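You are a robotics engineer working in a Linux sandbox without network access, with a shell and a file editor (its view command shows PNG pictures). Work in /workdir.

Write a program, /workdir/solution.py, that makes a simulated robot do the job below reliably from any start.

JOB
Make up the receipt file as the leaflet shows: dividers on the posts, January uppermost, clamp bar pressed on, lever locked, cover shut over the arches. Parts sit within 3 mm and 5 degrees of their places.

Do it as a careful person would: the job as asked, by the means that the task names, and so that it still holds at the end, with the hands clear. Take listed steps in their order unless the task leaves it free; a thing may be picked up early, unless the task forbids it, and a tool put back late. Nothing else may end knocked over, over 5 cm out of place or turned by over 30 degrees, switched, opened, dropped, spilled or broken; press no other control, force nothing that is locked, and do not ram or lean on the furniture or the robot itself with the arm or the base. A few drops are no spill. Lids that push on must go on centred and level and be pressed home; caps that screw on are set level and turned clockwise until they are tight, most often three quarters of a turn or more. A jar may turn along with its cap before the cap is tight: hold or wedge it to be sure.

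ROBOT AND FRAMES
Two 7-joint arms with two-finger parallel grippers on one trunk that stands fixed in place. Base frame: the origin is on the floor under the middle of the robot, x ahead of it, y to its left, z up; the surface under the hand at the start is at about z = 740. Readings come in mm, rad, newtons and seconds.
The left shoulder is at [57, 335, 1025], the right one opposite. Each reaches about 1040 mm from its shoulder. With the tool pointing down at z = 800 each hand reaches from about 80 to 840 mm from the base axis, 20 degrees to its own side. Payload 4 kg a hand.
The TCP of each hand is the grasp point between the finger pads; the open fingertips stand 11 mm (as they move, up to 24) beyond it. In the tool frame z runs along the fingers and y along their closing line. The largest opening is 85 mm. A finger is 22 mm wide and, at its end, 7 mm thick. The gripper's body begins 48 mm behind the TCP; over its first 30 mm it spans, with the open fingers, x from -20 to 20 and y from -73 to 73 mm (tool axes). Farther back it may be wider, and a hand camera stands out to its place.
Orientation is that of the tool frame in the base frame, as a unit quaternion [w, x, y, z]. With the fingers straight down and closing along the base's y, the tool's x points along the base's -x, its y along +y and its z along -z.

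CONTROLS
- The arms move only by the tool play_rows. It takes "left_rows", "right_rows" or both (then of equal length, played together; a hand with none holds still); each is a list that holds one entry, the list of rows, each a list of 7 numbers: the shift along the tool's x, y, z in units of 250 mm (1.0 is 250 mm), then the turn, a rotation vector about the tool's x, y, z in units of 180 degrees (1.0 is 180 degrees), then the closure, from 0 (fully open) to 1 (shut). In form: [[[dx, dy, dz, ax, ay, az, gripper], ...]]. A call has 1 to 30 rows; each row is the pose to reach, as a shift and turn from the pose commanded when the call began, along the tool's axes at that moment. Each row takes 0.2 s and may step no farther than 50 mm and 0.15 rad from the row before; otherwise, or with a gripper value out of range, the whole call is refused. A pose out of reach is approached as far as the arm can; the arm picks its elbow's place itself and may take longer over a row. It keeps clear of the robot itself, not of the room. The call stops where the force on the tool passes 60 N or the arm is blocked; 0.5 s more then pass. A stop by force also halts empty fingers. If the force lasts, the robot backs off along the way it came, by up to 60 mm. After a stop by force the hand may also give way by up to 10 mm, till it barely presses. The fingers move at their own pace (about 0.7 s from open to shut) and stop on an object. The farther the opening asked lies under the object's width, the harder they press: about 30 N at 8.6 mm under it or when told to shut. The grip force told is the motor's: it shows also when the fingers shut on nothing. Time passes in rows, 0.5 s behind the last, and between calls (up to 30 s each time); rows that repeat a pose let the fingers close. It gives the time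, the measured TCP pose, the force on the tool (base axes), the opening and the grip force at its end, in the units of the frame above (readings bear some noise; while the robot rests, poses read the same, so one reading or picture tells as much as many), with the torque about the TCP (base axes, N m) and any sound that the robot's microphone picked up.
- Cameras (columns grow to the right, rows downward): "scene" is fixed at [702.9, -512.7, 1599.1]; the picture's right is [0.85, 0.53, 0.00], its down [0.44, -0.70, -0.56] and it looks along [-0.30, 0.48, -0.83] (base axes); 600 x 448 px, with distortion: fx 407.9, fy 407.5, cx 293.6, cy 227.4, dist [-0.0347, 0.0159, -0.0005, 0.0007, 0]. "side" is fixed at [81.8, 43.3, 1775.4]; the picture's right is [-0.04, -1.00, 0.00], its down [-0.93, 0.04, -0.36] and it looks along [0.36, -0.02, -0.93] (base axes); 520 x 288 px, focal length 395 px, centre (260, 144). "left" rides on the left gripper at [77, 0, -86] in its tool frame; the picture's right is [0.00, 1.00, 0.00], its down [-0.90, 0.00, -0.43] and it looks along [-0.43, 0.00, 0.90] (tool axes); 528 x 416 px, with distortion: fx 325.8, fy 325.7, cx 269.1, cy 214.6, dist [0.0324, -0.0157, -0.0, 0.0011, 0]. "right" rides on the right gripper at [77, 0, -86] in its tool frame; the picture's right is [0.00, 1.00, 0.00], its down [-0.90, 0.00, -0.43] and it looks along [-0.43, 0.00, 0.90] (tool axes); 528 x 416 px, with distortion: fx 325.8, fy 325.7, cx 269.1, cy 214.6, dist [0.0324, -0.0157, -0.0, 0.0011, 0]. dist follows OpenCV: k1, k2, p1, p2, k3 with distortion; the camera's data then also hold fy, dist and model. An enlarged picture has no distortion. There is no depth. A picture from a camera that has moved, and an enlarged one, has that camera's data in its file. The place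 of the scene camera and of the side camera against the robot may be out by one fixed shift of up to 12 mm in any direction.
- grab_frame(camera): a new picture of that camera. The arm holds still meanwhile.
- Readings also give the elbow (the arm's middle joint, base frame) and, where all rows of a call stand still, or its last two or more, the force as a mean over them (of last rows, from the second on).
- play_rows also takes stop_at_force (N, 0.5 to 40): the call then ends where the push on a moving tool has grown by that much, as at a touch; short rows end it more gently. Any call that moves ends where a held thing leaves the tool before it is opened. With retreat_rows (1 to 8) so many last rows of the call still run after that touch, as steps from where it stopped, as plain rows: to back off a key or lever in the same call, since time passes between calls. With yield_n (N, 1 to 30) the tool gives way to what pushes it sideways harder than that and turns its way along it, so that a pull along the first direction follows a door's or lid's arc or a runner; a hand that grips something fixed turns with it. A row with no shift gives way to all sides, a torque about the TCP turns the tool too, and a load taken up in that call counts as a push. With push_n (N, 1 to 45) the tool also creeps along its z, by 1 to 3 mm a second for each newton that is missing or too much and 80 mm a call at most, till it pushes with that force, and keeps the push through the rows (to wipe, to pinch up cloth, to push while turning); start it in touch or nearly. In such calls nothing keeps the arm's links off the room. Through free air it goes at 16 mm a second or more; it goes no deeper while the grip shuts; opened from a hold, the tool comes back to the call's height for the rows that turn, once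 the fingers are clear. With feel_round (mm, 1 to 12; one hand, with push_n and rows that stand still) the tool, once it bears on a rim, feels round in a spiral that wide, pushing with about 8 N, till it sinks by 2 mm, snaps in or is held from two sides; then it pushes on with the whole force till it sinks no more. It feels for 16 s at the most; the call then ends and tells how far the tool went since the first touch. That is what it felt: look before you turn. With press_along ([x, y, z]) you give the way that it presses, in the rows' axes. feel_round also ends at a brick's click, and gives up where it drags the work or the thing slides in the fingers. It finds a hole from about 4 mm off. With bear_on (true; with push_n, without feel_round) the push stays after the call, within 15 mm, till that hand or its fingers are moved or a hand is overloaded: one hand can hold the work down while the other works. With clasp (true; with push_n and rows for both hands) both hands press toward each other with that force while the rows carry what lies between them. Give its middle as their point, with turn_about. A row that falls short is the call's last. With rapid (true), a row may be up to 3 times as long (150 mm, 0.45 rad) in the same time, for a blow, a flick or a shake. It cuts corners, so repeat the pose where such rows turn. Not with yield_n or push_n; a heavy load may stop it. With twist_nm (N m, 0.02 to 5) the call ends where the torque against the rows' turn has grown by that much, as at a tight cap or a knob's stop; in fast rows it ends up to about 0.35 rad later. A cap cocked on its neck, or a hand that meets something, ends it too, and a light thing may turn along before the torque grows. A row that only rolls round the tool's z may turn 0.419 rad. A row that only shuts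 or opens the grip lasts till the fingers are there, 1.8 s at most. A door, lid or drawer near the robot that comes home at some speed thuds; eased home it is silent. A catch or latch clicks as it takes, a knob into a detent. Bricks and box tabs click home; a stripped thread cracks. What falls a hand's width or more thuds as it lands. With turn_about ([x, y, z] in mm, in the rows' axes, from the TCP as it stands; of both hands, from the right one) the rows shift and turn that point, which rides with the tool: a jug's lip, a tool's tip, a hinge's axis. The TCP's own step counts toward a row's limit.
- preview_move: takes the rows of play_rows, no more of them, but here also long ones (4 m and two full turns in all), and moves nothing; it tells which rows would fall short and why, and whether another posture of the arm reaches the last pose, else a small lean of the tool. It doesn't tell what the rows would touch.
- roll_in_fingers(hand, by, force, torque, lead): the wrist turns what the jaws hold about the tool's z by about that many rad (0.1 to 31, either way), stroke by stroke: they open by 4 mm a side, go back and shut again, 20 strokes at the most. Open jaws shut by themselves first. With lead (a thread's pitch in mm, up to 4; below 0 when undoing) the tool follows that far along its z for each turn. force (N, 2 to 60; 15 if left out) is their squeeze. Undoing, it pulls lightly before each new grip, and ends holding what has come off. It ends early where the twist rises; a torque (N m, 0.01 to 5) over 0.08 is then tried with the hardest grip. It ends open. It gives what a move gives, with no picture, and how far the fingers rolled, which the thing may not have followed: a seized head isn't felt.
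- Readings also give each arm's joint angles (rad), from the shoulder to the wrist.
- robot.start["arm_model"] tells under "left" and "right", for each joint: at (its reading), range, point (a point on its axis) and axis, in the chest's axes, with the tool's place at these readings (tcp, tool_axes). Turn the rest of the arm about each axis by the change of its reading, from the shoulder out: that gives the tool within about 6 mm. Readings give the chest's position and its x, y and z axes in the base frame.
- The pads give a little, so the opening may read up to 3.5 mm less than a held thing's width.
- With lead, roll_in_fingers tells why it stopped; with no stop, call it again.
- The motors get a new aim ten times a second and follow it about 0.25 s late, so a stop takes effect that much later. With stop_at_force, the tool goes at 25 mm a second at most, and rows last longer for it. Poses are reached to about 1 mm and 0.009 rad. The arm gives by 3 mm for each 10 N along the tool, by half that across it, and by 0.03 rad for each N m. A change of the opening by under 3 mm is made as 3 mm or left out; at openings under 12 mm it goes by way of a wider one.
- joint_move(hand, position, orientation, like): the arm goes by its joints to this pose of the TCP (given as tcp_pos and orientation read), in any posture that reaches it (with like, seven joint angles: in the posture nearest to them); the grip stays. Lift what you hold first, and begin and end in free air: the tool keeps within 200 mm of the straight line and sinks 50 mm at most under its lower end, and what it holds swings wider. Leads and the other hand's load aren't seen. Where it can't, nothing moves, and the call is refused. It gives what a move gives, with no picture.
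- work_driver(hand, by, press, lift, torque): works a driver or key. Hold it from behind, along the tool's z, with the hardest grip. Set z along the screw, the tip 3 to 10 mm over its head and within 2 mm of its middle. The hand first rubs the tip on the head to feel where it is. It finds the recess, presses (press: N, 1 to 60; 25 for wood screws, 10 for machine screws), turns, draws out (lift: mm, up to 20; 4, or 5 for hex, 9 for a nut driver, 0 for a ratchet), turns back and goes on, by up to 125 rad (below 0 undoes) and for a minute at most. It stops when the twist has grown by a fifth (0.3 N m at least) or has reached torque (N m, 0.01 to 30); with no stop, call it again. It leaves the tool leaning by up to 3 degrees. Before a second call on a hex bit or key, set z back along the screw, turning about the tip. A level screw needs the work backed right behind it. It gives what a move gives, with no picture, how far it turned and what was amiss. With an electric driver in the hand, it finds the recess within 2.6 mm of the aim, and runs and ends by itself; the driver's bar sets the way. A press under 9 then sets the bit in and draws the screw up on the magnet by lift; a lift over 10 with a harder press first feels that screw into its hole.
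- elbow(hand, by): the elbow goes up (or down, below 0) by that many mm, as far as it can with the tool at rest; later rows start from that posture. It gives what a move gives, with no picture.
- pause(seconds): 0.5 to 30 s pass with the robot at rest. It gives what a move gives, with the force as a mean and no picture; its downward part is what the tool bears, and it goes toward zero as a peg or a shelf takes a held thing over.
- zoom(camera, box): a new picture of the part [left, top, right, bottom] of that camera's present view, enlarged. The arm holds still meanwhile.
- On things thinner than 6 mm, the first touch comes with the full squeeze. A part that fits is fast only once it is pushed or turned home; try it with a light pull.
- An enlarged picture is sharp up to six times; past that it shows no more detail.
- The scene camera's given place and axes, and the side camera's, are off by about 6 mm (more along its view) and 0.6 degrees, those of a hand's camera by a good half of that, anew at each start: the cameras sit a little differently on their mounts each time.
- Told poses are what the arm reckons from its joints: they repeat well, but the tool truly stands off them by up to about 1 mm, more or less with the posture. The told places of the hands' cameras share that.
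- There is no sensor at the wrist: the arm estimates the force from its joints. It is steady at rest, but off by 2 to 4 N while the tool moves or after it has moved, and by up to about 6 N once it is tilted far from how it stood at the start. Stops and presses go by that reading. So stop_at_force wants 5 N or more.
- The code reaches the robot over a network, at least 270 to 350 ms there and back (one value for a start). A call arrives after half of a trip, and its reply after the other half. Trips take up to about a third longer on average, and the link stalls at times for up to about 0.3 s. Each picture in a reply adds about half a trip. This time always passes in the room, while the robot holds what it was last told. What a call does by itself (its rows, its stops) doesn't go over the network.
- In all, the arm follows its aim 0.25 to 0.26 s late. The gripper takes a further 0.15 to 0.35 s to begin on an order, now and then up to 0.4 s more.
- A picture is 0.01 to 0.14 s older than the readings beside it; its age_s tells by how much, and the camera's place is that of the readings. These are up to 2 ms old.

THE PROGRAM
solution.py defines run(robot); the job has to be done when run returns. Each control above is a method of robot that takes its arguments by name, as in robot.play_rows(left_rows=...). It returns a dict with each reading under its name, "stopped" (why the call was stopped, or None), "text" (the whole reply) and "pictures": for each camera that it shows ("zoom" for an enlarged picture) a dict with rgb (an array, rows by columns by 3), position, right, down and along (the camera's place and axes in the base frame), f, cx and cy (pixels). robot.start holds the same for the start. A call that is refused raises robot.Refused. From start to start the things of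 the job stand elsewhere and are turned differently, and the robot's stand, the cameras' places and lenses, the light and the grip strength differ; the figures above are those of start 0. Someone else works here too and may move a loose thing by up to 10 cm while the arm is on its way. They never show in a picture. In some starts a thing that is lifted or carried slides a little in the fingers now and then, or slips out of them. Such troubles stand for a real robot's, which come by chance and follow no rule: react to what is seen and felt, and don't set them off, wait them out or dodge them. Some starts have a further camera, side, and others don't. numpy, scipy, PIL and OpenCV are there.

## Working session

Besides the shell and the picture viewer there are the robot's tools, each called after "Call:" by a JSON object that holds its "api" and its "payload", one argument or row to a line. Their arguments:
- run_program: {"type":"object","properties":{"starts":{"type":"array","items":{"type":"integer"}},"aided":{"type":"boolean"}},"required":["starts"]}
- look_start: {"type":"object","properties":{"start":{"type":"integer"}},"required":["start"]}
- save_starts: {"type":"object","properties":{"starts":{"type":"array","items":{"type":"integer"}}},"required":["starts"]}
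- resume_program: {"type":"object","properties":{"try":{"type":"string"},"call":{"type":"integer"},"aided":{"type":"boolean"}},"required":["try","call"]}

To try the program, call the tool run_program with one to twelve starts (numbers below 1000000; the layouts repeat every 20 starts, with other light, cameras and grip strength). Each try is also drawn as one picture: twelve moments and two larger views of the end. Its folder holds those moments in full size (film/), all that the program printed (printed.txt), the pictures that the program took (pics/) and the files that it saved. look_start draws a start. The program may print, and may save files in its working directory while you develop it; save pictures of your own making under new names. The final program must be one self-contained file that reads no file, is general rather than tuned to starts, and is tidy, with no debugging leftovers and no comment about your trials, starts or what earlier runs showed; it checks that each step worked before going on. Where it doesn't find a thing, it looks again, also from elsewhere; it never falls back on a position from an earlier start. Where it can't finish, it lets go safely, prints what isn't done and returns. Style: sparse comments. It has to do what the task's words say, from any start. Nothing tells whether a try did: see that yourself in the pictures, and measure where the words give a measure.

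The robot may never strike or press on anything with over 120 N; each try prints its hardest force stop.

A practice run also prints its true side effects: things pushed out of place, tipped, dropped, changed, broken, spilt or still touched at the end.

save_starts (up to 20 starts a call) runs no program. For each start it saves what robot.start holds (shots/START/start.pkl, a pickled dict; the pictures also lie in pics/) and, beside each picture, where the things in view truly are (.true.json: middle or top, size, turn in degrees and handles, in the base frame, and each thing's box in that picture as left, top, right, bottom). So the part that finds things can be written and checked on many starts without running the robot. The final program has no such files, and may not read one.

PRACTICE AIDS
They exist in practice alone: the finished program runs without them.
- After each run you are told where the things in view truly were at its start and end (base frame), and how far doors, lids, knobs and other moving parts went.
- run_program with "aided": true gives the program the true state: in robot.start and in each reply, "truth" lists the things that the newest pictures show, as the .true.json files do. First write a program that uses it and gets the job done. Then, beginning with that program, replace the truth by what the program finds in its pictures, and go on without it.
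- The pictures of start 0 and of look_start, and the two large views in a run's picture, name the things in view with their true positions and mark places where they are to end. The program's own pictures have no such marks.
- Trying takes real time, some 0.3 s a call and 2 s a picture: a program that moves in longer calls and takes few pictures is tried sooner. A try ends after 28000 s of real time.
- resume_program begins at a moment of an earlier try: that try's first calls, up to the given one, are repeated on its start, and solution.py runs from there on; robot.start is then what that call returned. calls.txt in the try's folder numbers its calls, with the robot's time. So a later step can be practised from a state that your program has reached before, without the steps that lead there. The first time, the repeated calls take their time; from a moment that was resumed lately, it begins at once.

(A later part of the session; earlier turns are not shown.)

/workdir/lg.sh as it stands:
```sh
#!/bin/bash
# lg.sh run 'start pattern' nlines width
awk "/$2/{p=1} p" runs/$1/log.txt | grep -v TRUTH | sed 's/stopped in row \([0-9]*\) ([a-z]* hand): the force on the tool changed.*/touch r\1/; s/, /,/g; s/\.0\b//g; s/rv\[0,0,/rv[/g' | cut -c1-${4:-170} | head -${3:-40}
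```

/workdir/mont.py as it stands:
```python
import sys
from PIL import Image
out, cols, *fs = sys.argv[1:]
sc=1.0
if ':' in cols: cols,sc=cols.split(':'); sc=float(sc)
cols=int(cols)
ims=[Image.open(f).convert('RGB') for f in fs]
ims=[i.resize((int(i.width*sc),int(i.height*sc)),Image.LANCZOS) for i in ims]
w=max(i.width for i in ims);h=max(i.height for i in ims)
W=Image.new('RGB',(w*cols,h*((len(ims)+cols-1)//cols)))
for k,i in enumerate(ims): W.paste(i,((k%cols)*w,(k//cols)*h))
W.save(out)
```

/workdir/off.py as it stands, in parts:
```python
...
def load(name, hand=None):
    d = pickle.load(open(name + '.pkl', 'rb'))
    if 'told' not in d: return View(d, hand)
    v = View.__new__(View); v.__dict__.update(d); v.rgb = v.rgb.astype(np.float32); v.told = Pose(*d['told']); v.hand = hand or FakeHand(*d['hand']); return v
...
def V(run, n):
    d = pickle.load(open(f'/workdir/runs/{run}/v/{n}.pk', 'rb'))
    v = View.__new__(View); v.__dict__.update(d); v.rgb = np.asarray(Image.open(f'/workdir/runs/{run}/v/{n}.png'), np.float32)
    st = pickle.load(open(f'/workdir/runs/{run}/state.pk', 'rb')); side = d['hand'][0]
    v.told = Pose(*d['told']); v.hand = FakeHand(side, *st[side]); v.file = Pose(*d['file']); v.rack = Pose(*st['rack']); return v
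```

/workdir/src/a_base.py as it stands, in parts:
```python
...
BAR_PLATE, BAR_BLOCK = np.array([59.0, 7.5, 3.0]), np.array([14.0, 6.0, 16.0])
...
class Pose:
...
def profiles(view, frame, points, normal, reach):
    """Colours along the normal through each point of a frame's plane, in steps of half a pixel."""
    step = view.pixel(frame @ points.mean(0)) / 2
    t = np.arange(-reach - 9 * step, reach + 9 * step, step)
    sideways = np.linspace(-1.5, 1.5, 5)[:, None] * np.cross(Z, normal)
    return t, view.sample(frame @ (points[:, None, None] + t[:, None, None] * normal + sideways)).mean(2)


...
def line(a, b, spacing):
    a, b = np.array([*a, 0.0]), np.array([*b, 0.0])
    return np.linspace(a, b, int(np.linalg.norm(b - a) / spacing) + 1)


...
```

```bash
cd /workdir; ./lg.sh 030_start43 "DONE file_divider yellow" 70 200; cat off.py | head -40
```

```text
DONE file_divider yellow
262.1 l find_bar:868 [20,412.5,309.2] d [-0,0.2,-0.1] F [-1.8,-1.1,0.3] w 85.3   
264.1 r find_bar:870 [96.5,-243.4,200] d [0.1,-0.3,1.1] F [-2.2,-0.6,0.5] w 85.3   
267.4 r find_bar:872 [140,-102.5,289.2] d [-0.4,0.6,0.9] F [-1.5,0.7,-0.2] w 85.3   
   spot_bar v [49] -> ['[175.5,-122.5,3] r 1.44','[7.5,23,3] rv[0. 0.65','[84,-56.5,3] rv[ 0.58']  
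270.2 r find_bar:877 [101.4,-99.5,183.1] d [0.2,0.2,0.3] F [0,0.9,0.8] w 85.3   
273.5 r find_bar:877 [190.1,-166.2,180.8] d [-0,0.1,0.4] F [-0.3,0.5,3.2] w 85.3   
   fit_bar v [51,53] [175.5,-122.5,3] rv[52.5] -> [176.2,-121.7,5.5] rv[12.7,-4.9,52.2] (-358,[-129,-357,-358,-357,-193]) 
280.4 r stage_bar:899 [184.4,-130.2,79.9] d [1,-0.2,0.7] F [-1.1,0.3,-0.4] w 42.4   
281.8 r take_bar:918 [181.9,-128.2,60.2] d [0.3,0.2,0.6] F [-0.2,0,0.3] w 42.4   
284 r take_bar:920 [178.8,-125.8,35.5] d [0.5,-0.1,0.4] F [1.5,-1.9,0.6] w 42.4   
285.9 r take_bar:924 [178.8,-125.8,35.5] d [0.5,0,1.2] F [1.2,-1.2,1.9] w 28.8   
287.6 r stage_bar:906 [178.8,-125.8,60.5] d [0.4,0,0.5] F [0.2,2.9,-0.1] w 28.3   
291.7 r stage_bar:907 [0.3,-100.2,46.8] d [-0.2,-0.2,0.2] F [-1.6,0.9,0.6] w 28.3   
294 r stage_bar:908 [0.3,-100.2,33.8] d [0.7,-0.4,4.7] F [-0.7,1.2,1.1] w 27.9 STOP touch r7
295.5 r stage_bar:908 [1.1,-100.6,38.4] d [-0.1,-0.1,-0.1] F [-1.1,1.2,1.2] w 27.9   
297.4 r stage_bar:909 [1.1,-100.6,38.4] d [-0.1,-0.1,-0.1] F [-1.1,1.3,1.4] w 42   
300.2 r stage_bar:910 [0,-176.6,127.2] d [-0.2,0.9,-0] F [0.2,0.2,1.6] w 42   
303.5 l stage_bar:911 [-20,22.5,289.2] d [0.5,-0.1,-0] F [-0.8,0.8,0.5] w 85.3   
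   follow_file v [54] -> [-0.1,-0.2,-0] rv[-0]  
   fit_plate v [55] [0.2,-99.8,8.5] rv[0] -> [1.9,-99.7,6.4] rv[0.2]  [0.01,-0.01,-0.01,-0.01,-0.05,-0.04]
306.4 r take_bar:918 [2,-127.5,57.5] d [-1.1,0.7,-0] F [-2.1,-0.6,0.5] w 42   
307.7 r take_bar:919 [2,-127.5,57.5] d [0.5,-0.5,-0] F [-1.4,-0.7,0.6] w 42   
309.7 r take_bar:920 [2,-113.2,37.1] d [1.1,-0.3,0.1] F [-2.6,-1.3,0.8] w 42   
311.6 r take_bar:924 [2,-113.2,37.1] d [1.2,-0.4,0.2] F [-2.5,-1.3,0.7] w 27.9   
314.1 r press_bar:938 [1.2,-35.9,82.4] d [1.2,0,0.4] F [-1.1,0.3,0.1] w 27.9   
   follow_file v [56] -> [0.1,-0,-0] rv[0]  
   fit_plate v [57] [1.1,-22,54] rv[-0,0,0.1] -> None  [-0,-0.1,-0.07,0.04,0.03]
316.8 r press_bar:938 [1.2,-40.9,82.4] d [0.6,-0.2,0.1] F [-1,0.5,-0.1] w 27.9   
   follow_file v [58] -> [0,-0.1,-0] rv[-0]  
   fit_plate v [59] [0.5,-27.1,53.7] rv[0.1,0.1,0.2] -> None  [-0.01,0.02,0.03,-0.01,-0]
319.5 r press_bar:938 [1.2,-45.9,82.4] d [1,-0.3,-0.1] F [-0.1,0,0.1] w 27.9   
   follow_file v [60] -> [-0,0,-0] rv[0]  
   fit_plate v [61] [0.9,-32.3,53.5] rv[0.1,0.1,0.2] -> None  [0.01,-0.05,-0.03,0.05,0.05]
322.2 r press_bar:938 [1.2,-50.9,82.4] d [0.4,0.4,-0.2] F [-1.2,0.3,-0.2] w 27.9   
   follow_file v [62] -> [-0,-0.1,-0] rv[-0]  
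   fit_plate v [63] [0.3,-36.5,53.4] rv[0.1,0.1,0.2] -> None  [0,0.01,-0.01,-0.04,-0.04]
EXC mount_bar Failed('its holes did not find the posts')
DONE mount_bar
326.8 r let_go:1073 [1.2,-50.8,15] d [-0,-0.3,22.4] F [-1.1,0,1.1] w 27.9 STOP touch r11
328.6 r let_go:1074 [1.2,-51.2,37.4] d [0.1,0.1,0] F [-0.9,0.3,0.5] w 42   
331.8 r let_go:1075 [1.4,-80,78.3] d [0.5,-0.3,0] F [0,2.2,0.3] w 42   
339.8 r let_go:1076 [1.4,-80,250] d [1,-0,0] F [0.2,1,1] w 42   
341.1 l let_go:1076 [-19.9,22.9,289.2] d [0.6,0.3,-0] F [-0.8,0.2,0.5] w 85.3   
import glob, pickle
for _f in sorted(glob.glob('/workdir/src/*.py')): exec(compile(open(_f).read(), _f, 'exec'))
exec(open('/workdir/dev.py').read())
class FakeHand:
    def __init__(s, side, e=None, w=None): s.side = side; s.mount_error = np.zeros(6) if e is None else e; s.white = np.ones(3, np.float32) if w is None else w
def load(name, hand=None):
    d = pickle.load(open(name + '.pkl', 'rb'))
    if 'told' not in d: return View(d, hand)
    v = View.__new__(View); v.__dict__.update(d); v.rgb = v.rgb.astype(np.float32); v.told = Pose(*d['told']); v.hand = hand or FakeHand(*d['hand']); return v
def plan(view, frame, xr, yr, res=4, g=10, gain=1.3):
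    im = np.nan_to_num(view.sample(grid(frame, np.arange(*xr, 1 / res), np.arange(yr[1], yr[0], -1 / res))))
    im = (255 * (im / 255) ** (1 / gain)).astype(np.uint8).copy()
    if g:
        ov = im.copy()
        for a in np.arange(np.ceil(xr[0] / g) * g, xr[1], g):
            x = int(round((a - xr[0]) * res)); cv2.line(ov, (x, 0), (x, im.shape[0]), (0, 255, 255), 1); cv2.putText(im, str(int(a)), (x + 2, 10), 0, 0.35, (255, 255, 0))
        for a in np.arange(np.ceil(yr[0] / g) * g, yr[1], g):
            y = int(round((yr[1] - a) * res)); cv2.line(ov, (0, y), (im.shape[1], y), (0, 255, 255), 1); cv2.putText(im, str(int(a)), (2, y - 2), 0, 0.35, (255, 255, 0))
        im = cv2.addWeighted(im, 0.8, ov, 0.2, 0)
    return im
np.set_printoptions(suppress=True, linewidth=200)

def tool_of(v):
    a=np.radians(25.5)
    return v.told@Pose(CAMERA_AT,np.column_stack([Y,[-np.cos(a),0,-np.sin(a)],[-np.sin(a),0,np.cos(a)]])).inv()
import json

def setup14(n):
    d = f'/workdir/runs/014_start{n}/'
    p, Rm, le, re_ = pickle.load(open(d + 'cal.pk', 'rb'))
    L, R = FakeHand('left'), FakeHand('right')
    balance_white(load(d + 'start_left', L)); balance_white(load(d + 'start_right', R))
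    L.mount_error, R.mount_error = le, re_
    return d, Pose(p, Rm), L, R, json.load(open(d + 'truth.json'))
S14 = (21, 23, 24, 25, 27, 28, 30, 35, 36, 37, 38, 39)
def V(run, n):
    d = pickle.load(open(f'/workdir/runs/{run}/v/{n}.pk', 'rb'))
    v = View.__new__(View); v.__dict__.update(d); v.rgb = np.asarray(Image.open(f'/workdir/runs/{run}/v/{n}.png'), np.float32)
    st = pickle.load(open(f'/workdir/runs/{run}/state.pk', 'rb')); side = d['hand'][0]
    v.told = Pose(*d['told']); v.hand = FakeHand(side, *st[side]); v.file = Pose(*d['file']); v.rack = Pose(*st['rack']); return v
```

```bash
cd /workdir; python3 mont.py tmp/m.png 2 runs/030_start43/v/55.png runs/030_start43/v/57.png runs/030_start43/v/63.png runs/030_start43/v/56.png; ./lg.sh 030_start47 "take_bar:924" 70 200 | grep -E "fit_plate|EXC"; ./lg.sh 030_start48 "DONE file_divider yellow" 60 200
```

```text
   fit_plate v [58] [-0.1,-100.4,8.5] rv[0] -> [0.3,-101.7,6.8] rv[-0.8]  [-0.03,0.11,0.1,-0.01,-0,0.02]
   fit_plate v [60] [-0.7,-21.2,53.9] rv[-0.2,0.1,0.1] -> None  [-0.03,-0.02,0.14,0.13]
   fit_plate v [62] [0.3,-26.6,53.8] rv[-0.1,0.1,0.1] -> None  [-0.03,-0.02,0.14,0.13]
   fit_plate v [64] [0,-31.3,54.3] rv[-0.2,0.1,0.1] -> None  [-0.03,-0.02,0.14,0.13]
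   fit_plate v [66] [-0.2,-36.4,53.7] rv[-0.2,0.1,0.1] -> None  [-0.03,-0.02,0.14,0.13]
EXC mount_bar Failed('its holes did not find the posts')
DONE file_divider yellow
276.9 l find_bar:868 [20,412.5,309.2] d [-1.4,0.3,1] F [1.1,0.2,-0.3] w 85.3   
278.7 r find_bar:870 [96.7,-243,200] d [-0.1,0.3,0.6] F [-2.3,0.4,-1.7] w 85.3   
282 r find_bar:872 [140,-102.5,289.2] d [-0.8,0.9,0.4] F [0.3,0.1,0] w 85.3   
   spot_bar v [53] -> ['[228,-58,3] rv 0.78','[10.5,27.5,3] rv[0 0.67','[78,-181,3] rv 0.63']  
285.1 r find_bar:877 [140.2,-67.2,178.1] d [-0.6,-0.2,0.1] F [1.5,-1,-0.7] w 85.3   
288.3 r find_bar:877 [245.8,-95.3,182] d [-0.4,0.9,0.2] F [-1,1.6,0.4] w 85.3   
   fit_bar v [55,57] [228,-58,3] rv[75] -> None (-64,[67,55,113,-26,-63]) 
292.3 r find_bar:877 [-10.7,-87.6,160.3] d [-0.7,-0.2,-0] F [-0.5,-1.2,-1.3] w 85.3   
295.4 r find_bar:877 [15.3,13.2,186] d [-1,0.1,-0.3] F [-0.9,1.7,0.5] w 85.3   
   fit_bar v [59,61] [10.5,27.5,3] rv[165] -> [10.8,25.1,-2.7] rv[-6.2,-41.4,172.9] (-99,[16,-96,-95,-95,44]) 
298.6 r stage_bar:899 [9.1,0.7,70.4] d [-12.6,10,54.3] F [1.1,0.1,1.7] w 45.2 STOP stopped in row 5 (right hand): the force on the tool passed its limit at 76 N (the readings are from after the 
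EXC mount_bar Failed('the right arm did not get through (stopped in row 5 (right hand): the force on the tool passed its limit at 76 N (the readings are from after the stop); the commanded pose is now
DONE mount_bar
304.7 r let_go:1076 [-3.5,10.7,250] d [-1.1,0,-0.5] F [-1.1,-0.5,-0.1] w 41.5   
305.9 l let_go:1076 [20,412.5,309.2] d [-1.3,0.2,1] F [0.9,0.3,0.5] w 85.3   
```

View /workdir/tmp/m.png

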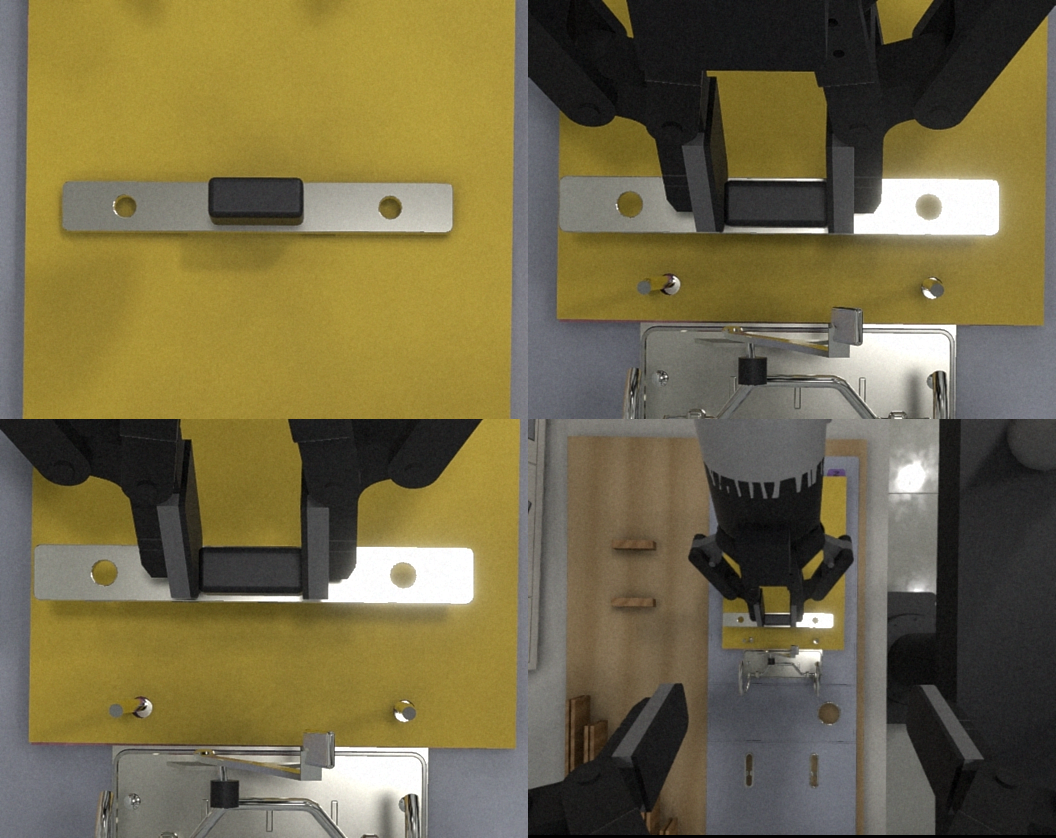

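```bash
cd /workdir; python3 mont.py tmp/m.png 3 runs/030_start47/v/60.png runs/030_start47/v/66.png runs/030_start48/v/53.png runs/030_start48/v/55.png runs/030_start48/v/57.png runs/030_start48/v/59.png; cat t9.py; cat t7.py
```

```text
from off import *
for run,items in (('027_start4',((56,-100,8.5),(58,-22,53.5),(60,-27,53.5),(62,-32,53.5),(64,-37,53.5),(65,0,8))),('025_start0',((52,-100,8.5),(54,-22,53.5)))):
    for n,y,z in items:
        v=V(run,n); B=fit_plate(v,v.file@Pose([0,y,z])); print(run,n,B and fmt(v.file.inv()@B),fit_plate.m)
from off import *
import sys
ims=[]
for n in (map(int,sys.argv[1:]) if sys.argv[1:] else S14):
    d,F,L,R,T=setup14(n); t=T['clamp bar']; c=np.array(t['centre'])
    msg=f"{n}"
    for k,h in (('bar_over',R),('r_rack',R),('l_top',L)):
        P=spot_bar(load(d+k,h),F)
        msg+=f" {k}: "+' '.join(f"{'*' if np.linalg.norm((B.p-c)[:2])<12 else ''}{B.score:.2f}"+('' if np.linalg.norm((B.p-c)[:2])<12 else str((F.inv()@B.p)[:2].round())) for B in P)
        if k=='bar_over': B=P[0] if P else None
    print(msg)
    if n!=35:
        vs=[load(d+k,R) for k in ('bar_top','bar_obl')]
        t2=time.time(); B=fit_bar(vs,B)
        print(f"     fit {fit_bar.score[0]:.0f} {fit_bar.score[1]}", B and f"{(B@[0,0,8]-t['centre']).round(1)} yaw {(B.yaw()-t['yaw'])%180-90:.1f} tilt {np.degrees(np.arccos(B.R[2,2])):.0f}/{t['tilt']} {time.time()-t2:.1f}s")
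```

View /workdir/tmp/m.png

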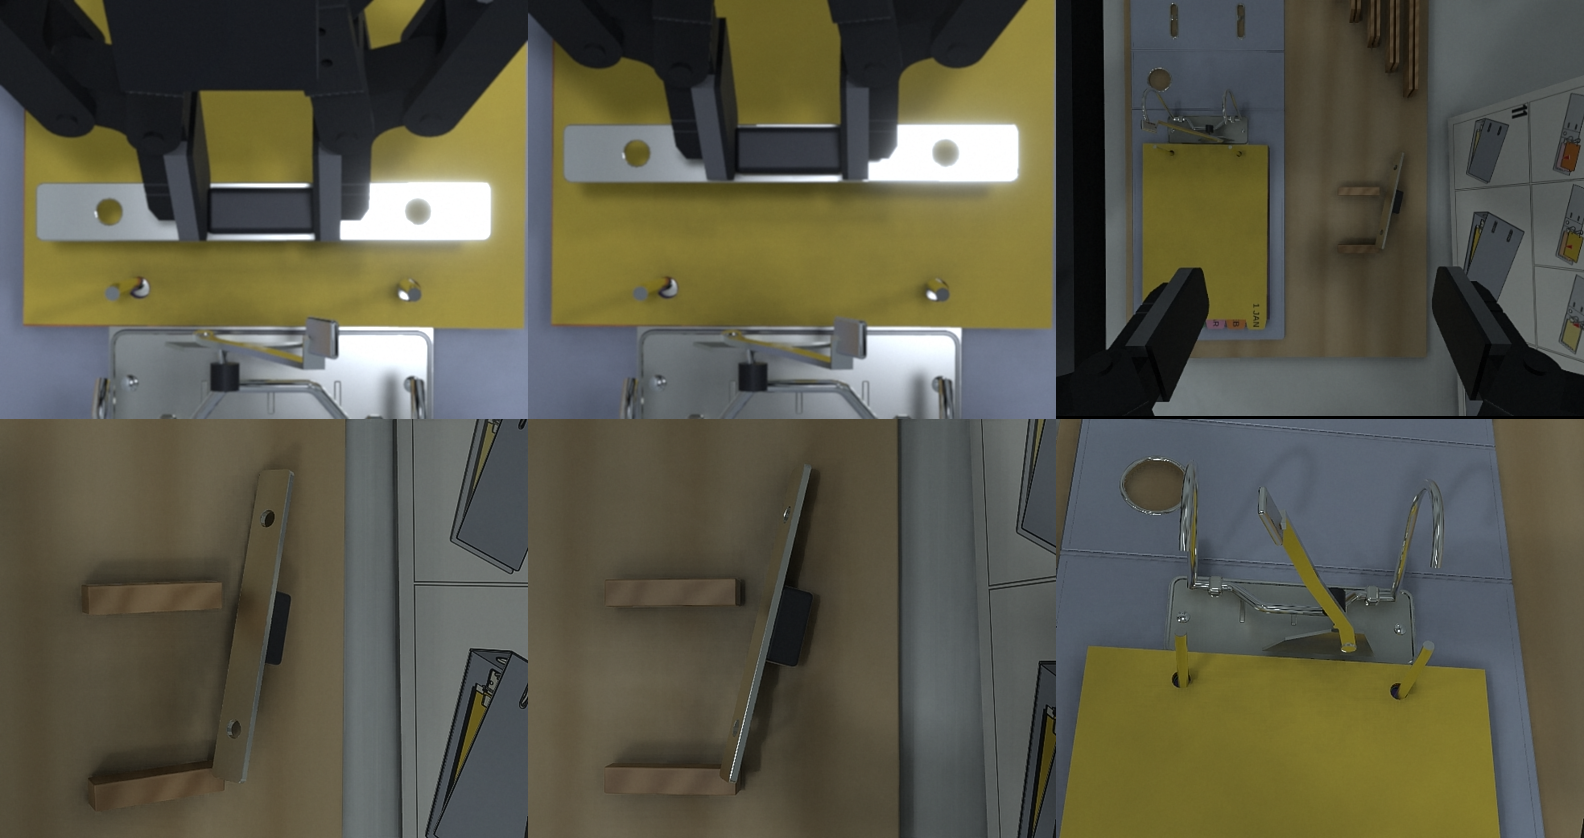

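```bash
cd /workdir; ls runs/030_start48; ls runs | tail -30; grep -n -i "bar" runs/030_start48/printed.txt runs/030_start48/*.txt | grep -v log.txt | cut -c1-400 | head
```

```text
calls.txt
film
film.png
log.txt
pics
printed.txt
solution.py
state.pk
v
014_start38
014_start39
015_start6
016_start6
017_start6
018_start6
019_start6
020_start6
021_start6
022_start6
023_start6
024_start6
025_start0
025_start6
026_start0
027_start4
027_start6
028_start15
028_start8
029_start8
030_start41
030_start42
030_start43
030_start45
030_start47
030_start48
030_start49
030_start50
030_start55
030_start57
runs/030_start48/printed.txt:1:Could not press the clamp bar on: the right arm did not get through (stopped in row 5 (right hand): the force on the tool passed its limit at 76 N (the readings are from after the stop); the commanded pose is now the measured one). Not done: press the clamp bar on; lock the lever; shut the cover
runs/030_start48/printed.txt:1:Could not press the clamp bar on: the right arm did not get through (stopped in row 5 (right hand): the force on the tool passed its limit at 76 N (the readings are from after the stop); the commanded pose is now the measured one). Not done: press the clamp bar on; lock the lever; shut the cover
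```

```bash
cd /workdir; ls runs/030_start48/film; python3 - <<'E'
import json,glob
for n in range(20):
    for f in glob.glob(f'shots/{n}/pics/*scene*.true.json')[:1]:
        T=json.load(open(f))
        T=T if isinstance(T,list) else T.get('things',T)
        d={t['name']:t for t in T}
        b=d.get('clamp bar'); 
        fl=[v for k,v in d.items() if k=='receipt file']
        print(n, b and {k:b[k] for k in b if k in('centre','yaw','tilt','size')}, [ (v.get('centre'),v.get('yaw')) for v in fl])
E
```

```text
00_0s.png
01_19s.png
02_38s.png
03_60s.png
04_83s.png
05_105s.png
06_130s.png
07_156s.png
08_184s.png
09_219s.png
10_263s.png
11_306s.png
0 {'centre': [513.0, -116.0, 756.0], 'size': [15.0, 118.0, 16.0], 'yaw': 168.0, 'tilt': 0} [([382.0, -107.0, 774.0], -90.0)]
1 {'centre': [583.0, -220.0, 756.0], 'size': [15.0, 118.0, 16.0], 'yaw': -36.0, 'tilt': 0} [([382.0, -157.0, 774.0], -90.0)]
2 {'centre': [544.0, -187.0, 756.0], 'size': [15.0, 118.0, 16.0], 'yaw': -62.0, 'tilt': 0} [([332.0, -207.0, 774.0], -90.0)]
3 {'centre': [559.0, -193.0, 765.0], 'size': [15.0, 118.0, 16.0], 'yaw': 143.0, 'tilt': 11} [([382.0, -157.0, 774.0], -90.0)]
4 {'centre': [600.0, -224.0, 755.0], 'size': [15.0, 118.0, 16.0], 'yaw': 110.0, 'tilt': 96} [([432.0, -157.0, 774.0], -90.0)]
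5 {'centre': [585.0, -273.0, 766.0], 'size': [15.0, 118.0, 16.0], 'yaw': 177.0, 'tilt': 0} [([382.0, -257.0, 774.0], -90.0)]
6 {'centre': [527.0, -323.0, 756.0], 'size': [15.0, 118.0, 16.0], 'yaw': -179.0, 'tilt': 0} [([382.0, -307.0, 774.0], -90.0)]
7 {'centre': [635.0, -100.0, 756.0], 'size': [15.0, 118.0, 16.0], 'yaw': 76.0, 'tilt': 0} [([432.0, -157.0, 774.0], -90.0)]
8 {'centre': [545.0, -175.0, 764.0], 'size': [15.0, 118.0, 16.0], 'yaw': 163.0, 'tilt': 37} [([332.0, -207.0, 774.0], -90.0)]
9 {'centre': [603.0, -228.0, 756.0], 'size': [15.0, 118.0, 16.0], 'yaw': -107.0, 'tilt': 0} [([382.0, -157.0, 774.0], -90.0)]
10 {'centre': [554.0, -246.0, 762.0], 'size': [15.0, 118.0, 16.0], 'yaw': -123.0, 'tilt': 9} [([332.0, -257.0, 774.0], -90.0)]
11 {'centre': [551.0, -198.0, 765.0], 'size': [15.0, 118.0, 16.0], 'yaw': 168.0, 'tilt': 9} [([382.0, -157.0, 774.0], -90.0)]
12 {'centre': [575.0, -243.0, 766.0], 'size': [15.0, 118.0, 16.0], 'yaw': 128.0, 'tilt': 13} [([382.0, -207.0, 774.0], -90.0)]
13 {'centre': [545.0, -49.0, 756.0], 'size': [15.0, 118.0, 16.0], 'yaw': 70.0, 'tilt': 0} [([332.0, -107.0, 774.0], -90.0)]
14 {'centre': [493.0, -239.0, 763.0], 'size': [15.0, 118.0, 16.0], 'yaw': 148.0, 'tilt': 8} [([332.0, -257.0, 774.0], -90.0)]
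15 {'centre': [474.0, 58.0, 759.0], 'size': [15.0, 118.0, 16.0], 'yaw': -14.0, 'tilt': 0} [([382.0, -207.0, 774.0], -90.0)]
16 {'centre': [626.0, -81.0, 763.0], 'size': [15.0, 118.0, 16.0], 'yaw': 4.0, 'tilt': 7} [([432.0, -157.0, 774.0], -90.0)]
17 {'centre': [648.0, -213.0, 756.0], 'size': [15.0, 118.0, 16.0], 'yaw': -82.0, 'tilt': 0} [([432.0, -207.0, 774.0], -90.0)]
18 {'centre': [552.0, -197.0, 764.0], 'size': [15.0, 118.0, 16.0], 'yaw': -120.0, 'tilt': 14} [([382.0, -157.0, 774.0], -90.0)]
19 {'centre': [517.0, -203.0, 764.0], 'size': [15.0, 118.0, 16.0], 'yaw': 35.0, 'tilt': 9} [([332.0, -157.0, 774.0], -90.0)]
```

View /workdir/runs/030_start48/film.png

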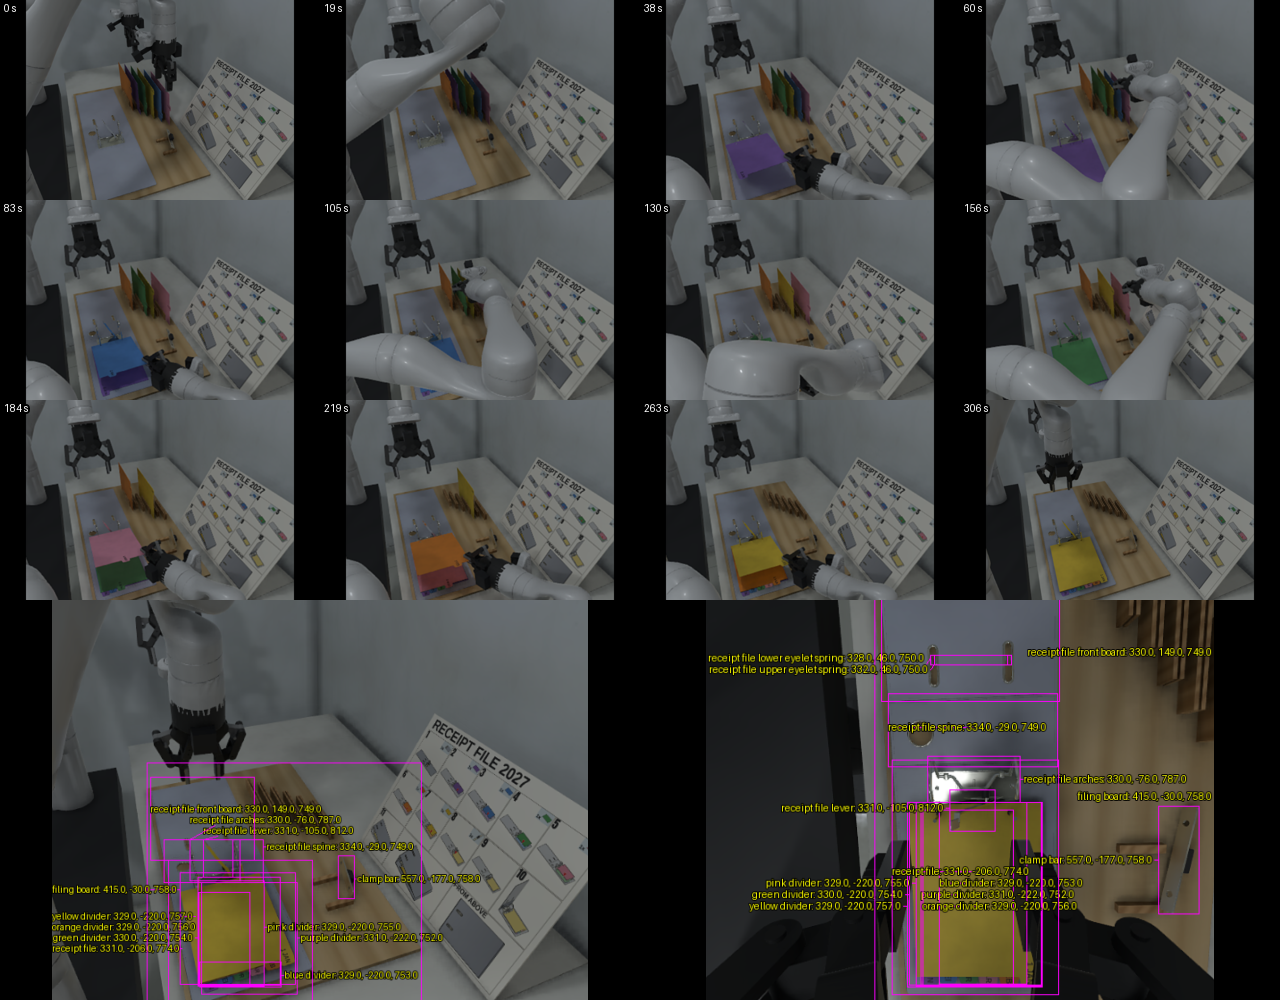

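```bash
cd /workdir; cat > t10.py <<'E'
from off import *
v=V('030_start47',60); frame=v.file@Pose([-0.7,-21.2,53.9+3])
length,width,th=BAR_PLATE
for end in (-1,1):
    for points, normal in ((line((end * length, -5), (end * length, 5), 1), end * X),(line((end * 46, width), (end * 56, width), 1), Y), (line((end * 46, -width), (end * 56, -width), 1), -Y)):
        t,c=profiles(v,frame,points,normal,3)
        y=(c@[.5,.5,-1]).mean(0)
        print(end,normal,y[::3].round().astype(int))
print(v.hand.white, t[::3].round(1))
E
python3 t10.py; grep -h "fit_plate" runs/030_*/log.txt | cut -c1-170
```

```text
-1 [-1. -0. -0.] [34 34 34 35 34 34 34 34 34 35 44 60 68 72 76 78 80 81 82 83 83 84]
-1 [0. 1. 0.] [35 34 34 34 35 34 34 34 34 31 38 50 56 60 63 66 69 72 75 77 79 80]
-1 [-0. -1. -0.] [34 35 35 34 34 34 34 34 34 34 35 35 44 55 63 68 71 74 76 78 80 81]
1 [1. 0. 0.] [10 10 10 10 10 10 10 11 18 40 71 86 89 89 88 86 74 40  7 -6 -8 -8]
1 [0. 1. 0.] [10 10 10 10 11 11 10 10 11 13 23 47 67 74 76 78 80 82 83 85 86 87]
1 [-0. -1. -0.] [10 10 10 10 10 10 10 10 11 14 28 60 86 92 92 92 91 91 90 89 89 88]
[0.9185137 0.9884964 1.0929897] [-4.2 -3.8 -3.4 -3.  -2.6 -2.2 -1.8 -1.4 -1.  -0.6 -0.2  0.2  0.5  0.9  1.3  1.7  2.1  2.5  2.9  3.3  3.7  4.1]
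   fit_plate v [55] [0.3, -100.2, 8.5] rv[0.0, 0.0, 0.0] -> [-1.0, -99.9, 6.8] rv[0.0, 0.0, 0.0]  [0.0, -0.0, -0.0, -0.01, 0.01, -0.0]
   fit_plate v [57] [0.4, -21.5, 53.3] rv[0.0, -0.2, -0.0] -> [-0.7, -21.9, 50.9] rv[0.0, -0.2, 0.1]  [-0.02, -0.01, 0.01, -0.02, 0.15, 0.13]
   fit_plate v [58] [0.0, 0.0, 8.0] rv[0.0, 0.0, 0.0] -> [0.4, -0.1, 8.3] rv[0.0, 0.0, 0.3]  [0.03, 0.03, 0.02, 0.02, 0.11, 0.09]
   fit_plate v [55] [0.2, -99.9, 8.5] rv[0.0, 0.0, 0.0] -> [3.6, -100.3, 7.5] rv[0.0, 0.0, 0.4]  [-0.01, -0.0, -0.0, 0.0, -0.04, -0.04]
   fit_plate v [57] [0.1, -22.1, 53.5] rv[0.0, -0.0, -0.2] -> None  [-0.0, 0.15, 0.07, 0.09, 0.08]
   fit_plate v [59] [0.2, -28.1, 53.7] rv[0.0, -0.0, -0.2] -> [2.0, -27.7, 52.3] rv[0.0, -0.0, -0.5]  [-0.03, 0.22, 0.09, -0.04, 0.13, 0.11]
   fit_plate v [60] [0.0, 0.0, 8.0] rv[0.0, 0.0, 0.0] -> [-0.0, -0.7, 9.5] rv[0.0, 0.0, -0.4]  [-0.02, 0.29, 0.29, -0.01, 0.12, 0.12]
   fit_plate v [55] [0.2, -99.8, 8.5] rv[0.0, 0.0, 0.0] -> [1.9, -99.7, 6.4] rv[0.0, 0.0, 0.2]  [0.01, -0.01, -0.01, -0.01, -0.05, -0.04]
   fit_plate v [57] [1.1, -22.0, 54.0] rv[-0.0, 0.0, 0.1] -> None  [-0.0, -0.1, -0.07, 0.04, 0.03]
   fit_plate v [59] [0.5, -27.1, 53.7] rv[0.1, 0.1, 0.2] -> None  [-0.01, 0.02, 0.03, -0.01, -0.0]
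   fit_plate v [61] [0.9, -32.3, 53.5] rv[0.1, 0.1, 0.2] -> None  [0.01, -0.05, -0.03, 0.05, 0.05]
   fit_plate v [63] [0.3, -36.5, 53.4] rv[0.1, 0.1, 0.2] -> None  [0.0, 0.01, -0.01, -0.04, -0.04]
   fit_plate v [55] [0.0, -100.2, 8.5] rv[0.0, 0.0, 0.0] -> [0.9, -99.3, 7.0] rv[0.0, 0.0, 0.1]  [0.02, -0.03, -0.02, 0.02, -0.08, -0.06]
   fit_plate v [57] [0.3, -21.4, 53.6] rv[-0.2, 0.0, 0.0] -> [0.7, -21.6, 52.0] rv[-0.2, 0.0, 0.1]  [-0.04, 0.06, 0.07, -0.02, 0.07, 0.06]
   fit_plate v [58] [0.0, 0.0, 8.0] rv[0.0, 0.0, 0.0] -> [0.0, -0.3, 8.3] rv[0.0, 0.0, 0.2]  [0.03, -0.03, -0.01, 0.02, 0.02, 0.02]
   fit_plate v [58] [-0.1, -100.4, 8.5] rv[0.0, 0.0, 0.0] -> [0.3, -101.7, 6.8] rv[0.0, 0.0, -0.8]  [-0.03, 0.11, 0.1, -0.01, -0.0, 0.02]
   fit_plate v [60] [-0.7, -21.2, 53.9] rv[-0.2, 0.1, 0.1] -> None  [-0.03, -0.02, 0.14, 0.13]
   fit_plate v [62] [0.3, -26.6, 53.8] rv[-0.1, 0.1, 0.1] -> None  [-0.03, -0.02, 0.14, 0.13]
   fit_plate v [64] [0.0, -31.3, 54.3] rv[-0.2, 0.1, 0.1] -> None  [-0.03, -0.02, 0.14, 0.13]
   fit_plate v [66] [-0.2, -36.4, 53.7] rv[-0.2, 0.1, 0.1] -> None  [-0.03, -0.02, 0.14, 0.13]
   fit_plate v [55] [0.0, -100.0, 8.5] rv[0.0, 0.0, 0.0] -> [-0.9, -101.0, 7.3] rv[0.0, 0.0, 0.1]  [-0.02, 0.02, 0.02, -0.04, -0.03, -0.01]
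   fit_plate v [57] [0.4, -21.5, 53.2] rv[-0.1, 0.2, -0.2] -> [-0.3, -21.2, 51.5] rv[-0.1, 0.2, -0.2]  [-0.01, -0.04, -0.03, -0.01, 0.11, 0.09]
   fit_plate v [58] [0.0, 0.0, 8.0] rv[0.0, 0.0, 0.0] -> [0.2, -0.5, 8.6] rv[0.0, 0.0, 0.2]  [0.03, 0.04, 0.03, 0.03, 0.12, 0.12]
   fit_plate v [55] [0.2, -100.1, 8.5] rv[0.0, 0.0, 0.0] -> [2.3, -99.4, 7.1] rv[0.0, 0.0, 0.2]  [0.02, -0.01, -0.01, -0.0, -0.09, -0.08]
   fit_plate v [57] [0.1, -22.3, 54.0] rv[-0.1, 0.0, 0.4] -> [0.9, -22.4, 52.3] rv[-0.1, 0.0, 0.2]  [-0.03, 0.09, 0.1, -0.03, 0.1, 0.11]
   fit_plate v [58] [0.0, 0.0, 8.0] rv[0.0, 0.0, 0.0] -> [0.0, -0.5, 8.6] rv[0.0, 0.0, 0.3]  [0.04, 0.15, 0.1, 0.02, 0.05, 0.06]
   fit_plate v [56] [-0.1, -100.1, 8.5] rv[0.0, 0.0, 0.0] -> [2.1, -98.9, 7.3] rv[0.0, 0.0, 0.1]  [0.01, 0.01, -0.01, 0.01, -0.03, -0.01]
   fit_plate v [58] [-0.7, -21.7, 54.5] rv[0.0, -0.0, 0.1] -> [0.2, -21.9, 52.5] rv[0.0, -0.0, 0.1]  [0.0, -0.02, -0.02, -0.01, 0.01, 0.06]
   fit_plate v [59] [0.0, 0.0, 8.0] rv[0.0, 0.0, 0.0] -> [0.5, 0.1, 8.2] rv[0.0, 0.0, 0.3]  [0.02, -0.01, -0.01, 0.04, 0.11, 0.1]
   fit_plate v [56] [0.0, -100.0, 8.5] rv[0.0, 0.0, 0.0] -> [2.8, -100.0, 6.8] rv[0.0, 0.0, -0.4]  [-0.01, 0.01, 0.02, -0.0, -0.03, -0.03]
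   fit_plate v [58] [-1.0, -21.7, 54.0] rv[-0.0, 0.1, -0.1] -> [1.4, -21.4, 52.0] rv[-0.0, 0.1, 0.1]  [-0.02, 0.05, 0.04, -0.02, 0.09, 0.1]
   fit_plate v [59] [0.0, 0.0, 8.0] rv[0.0, 0.0, 0.0] -> [-0.3, -0.1, 8.6] rv[0.0, 0.0, 0.2]  [0.02, 0.13, 0.11, 0.02, 0.09, 0.11]
```

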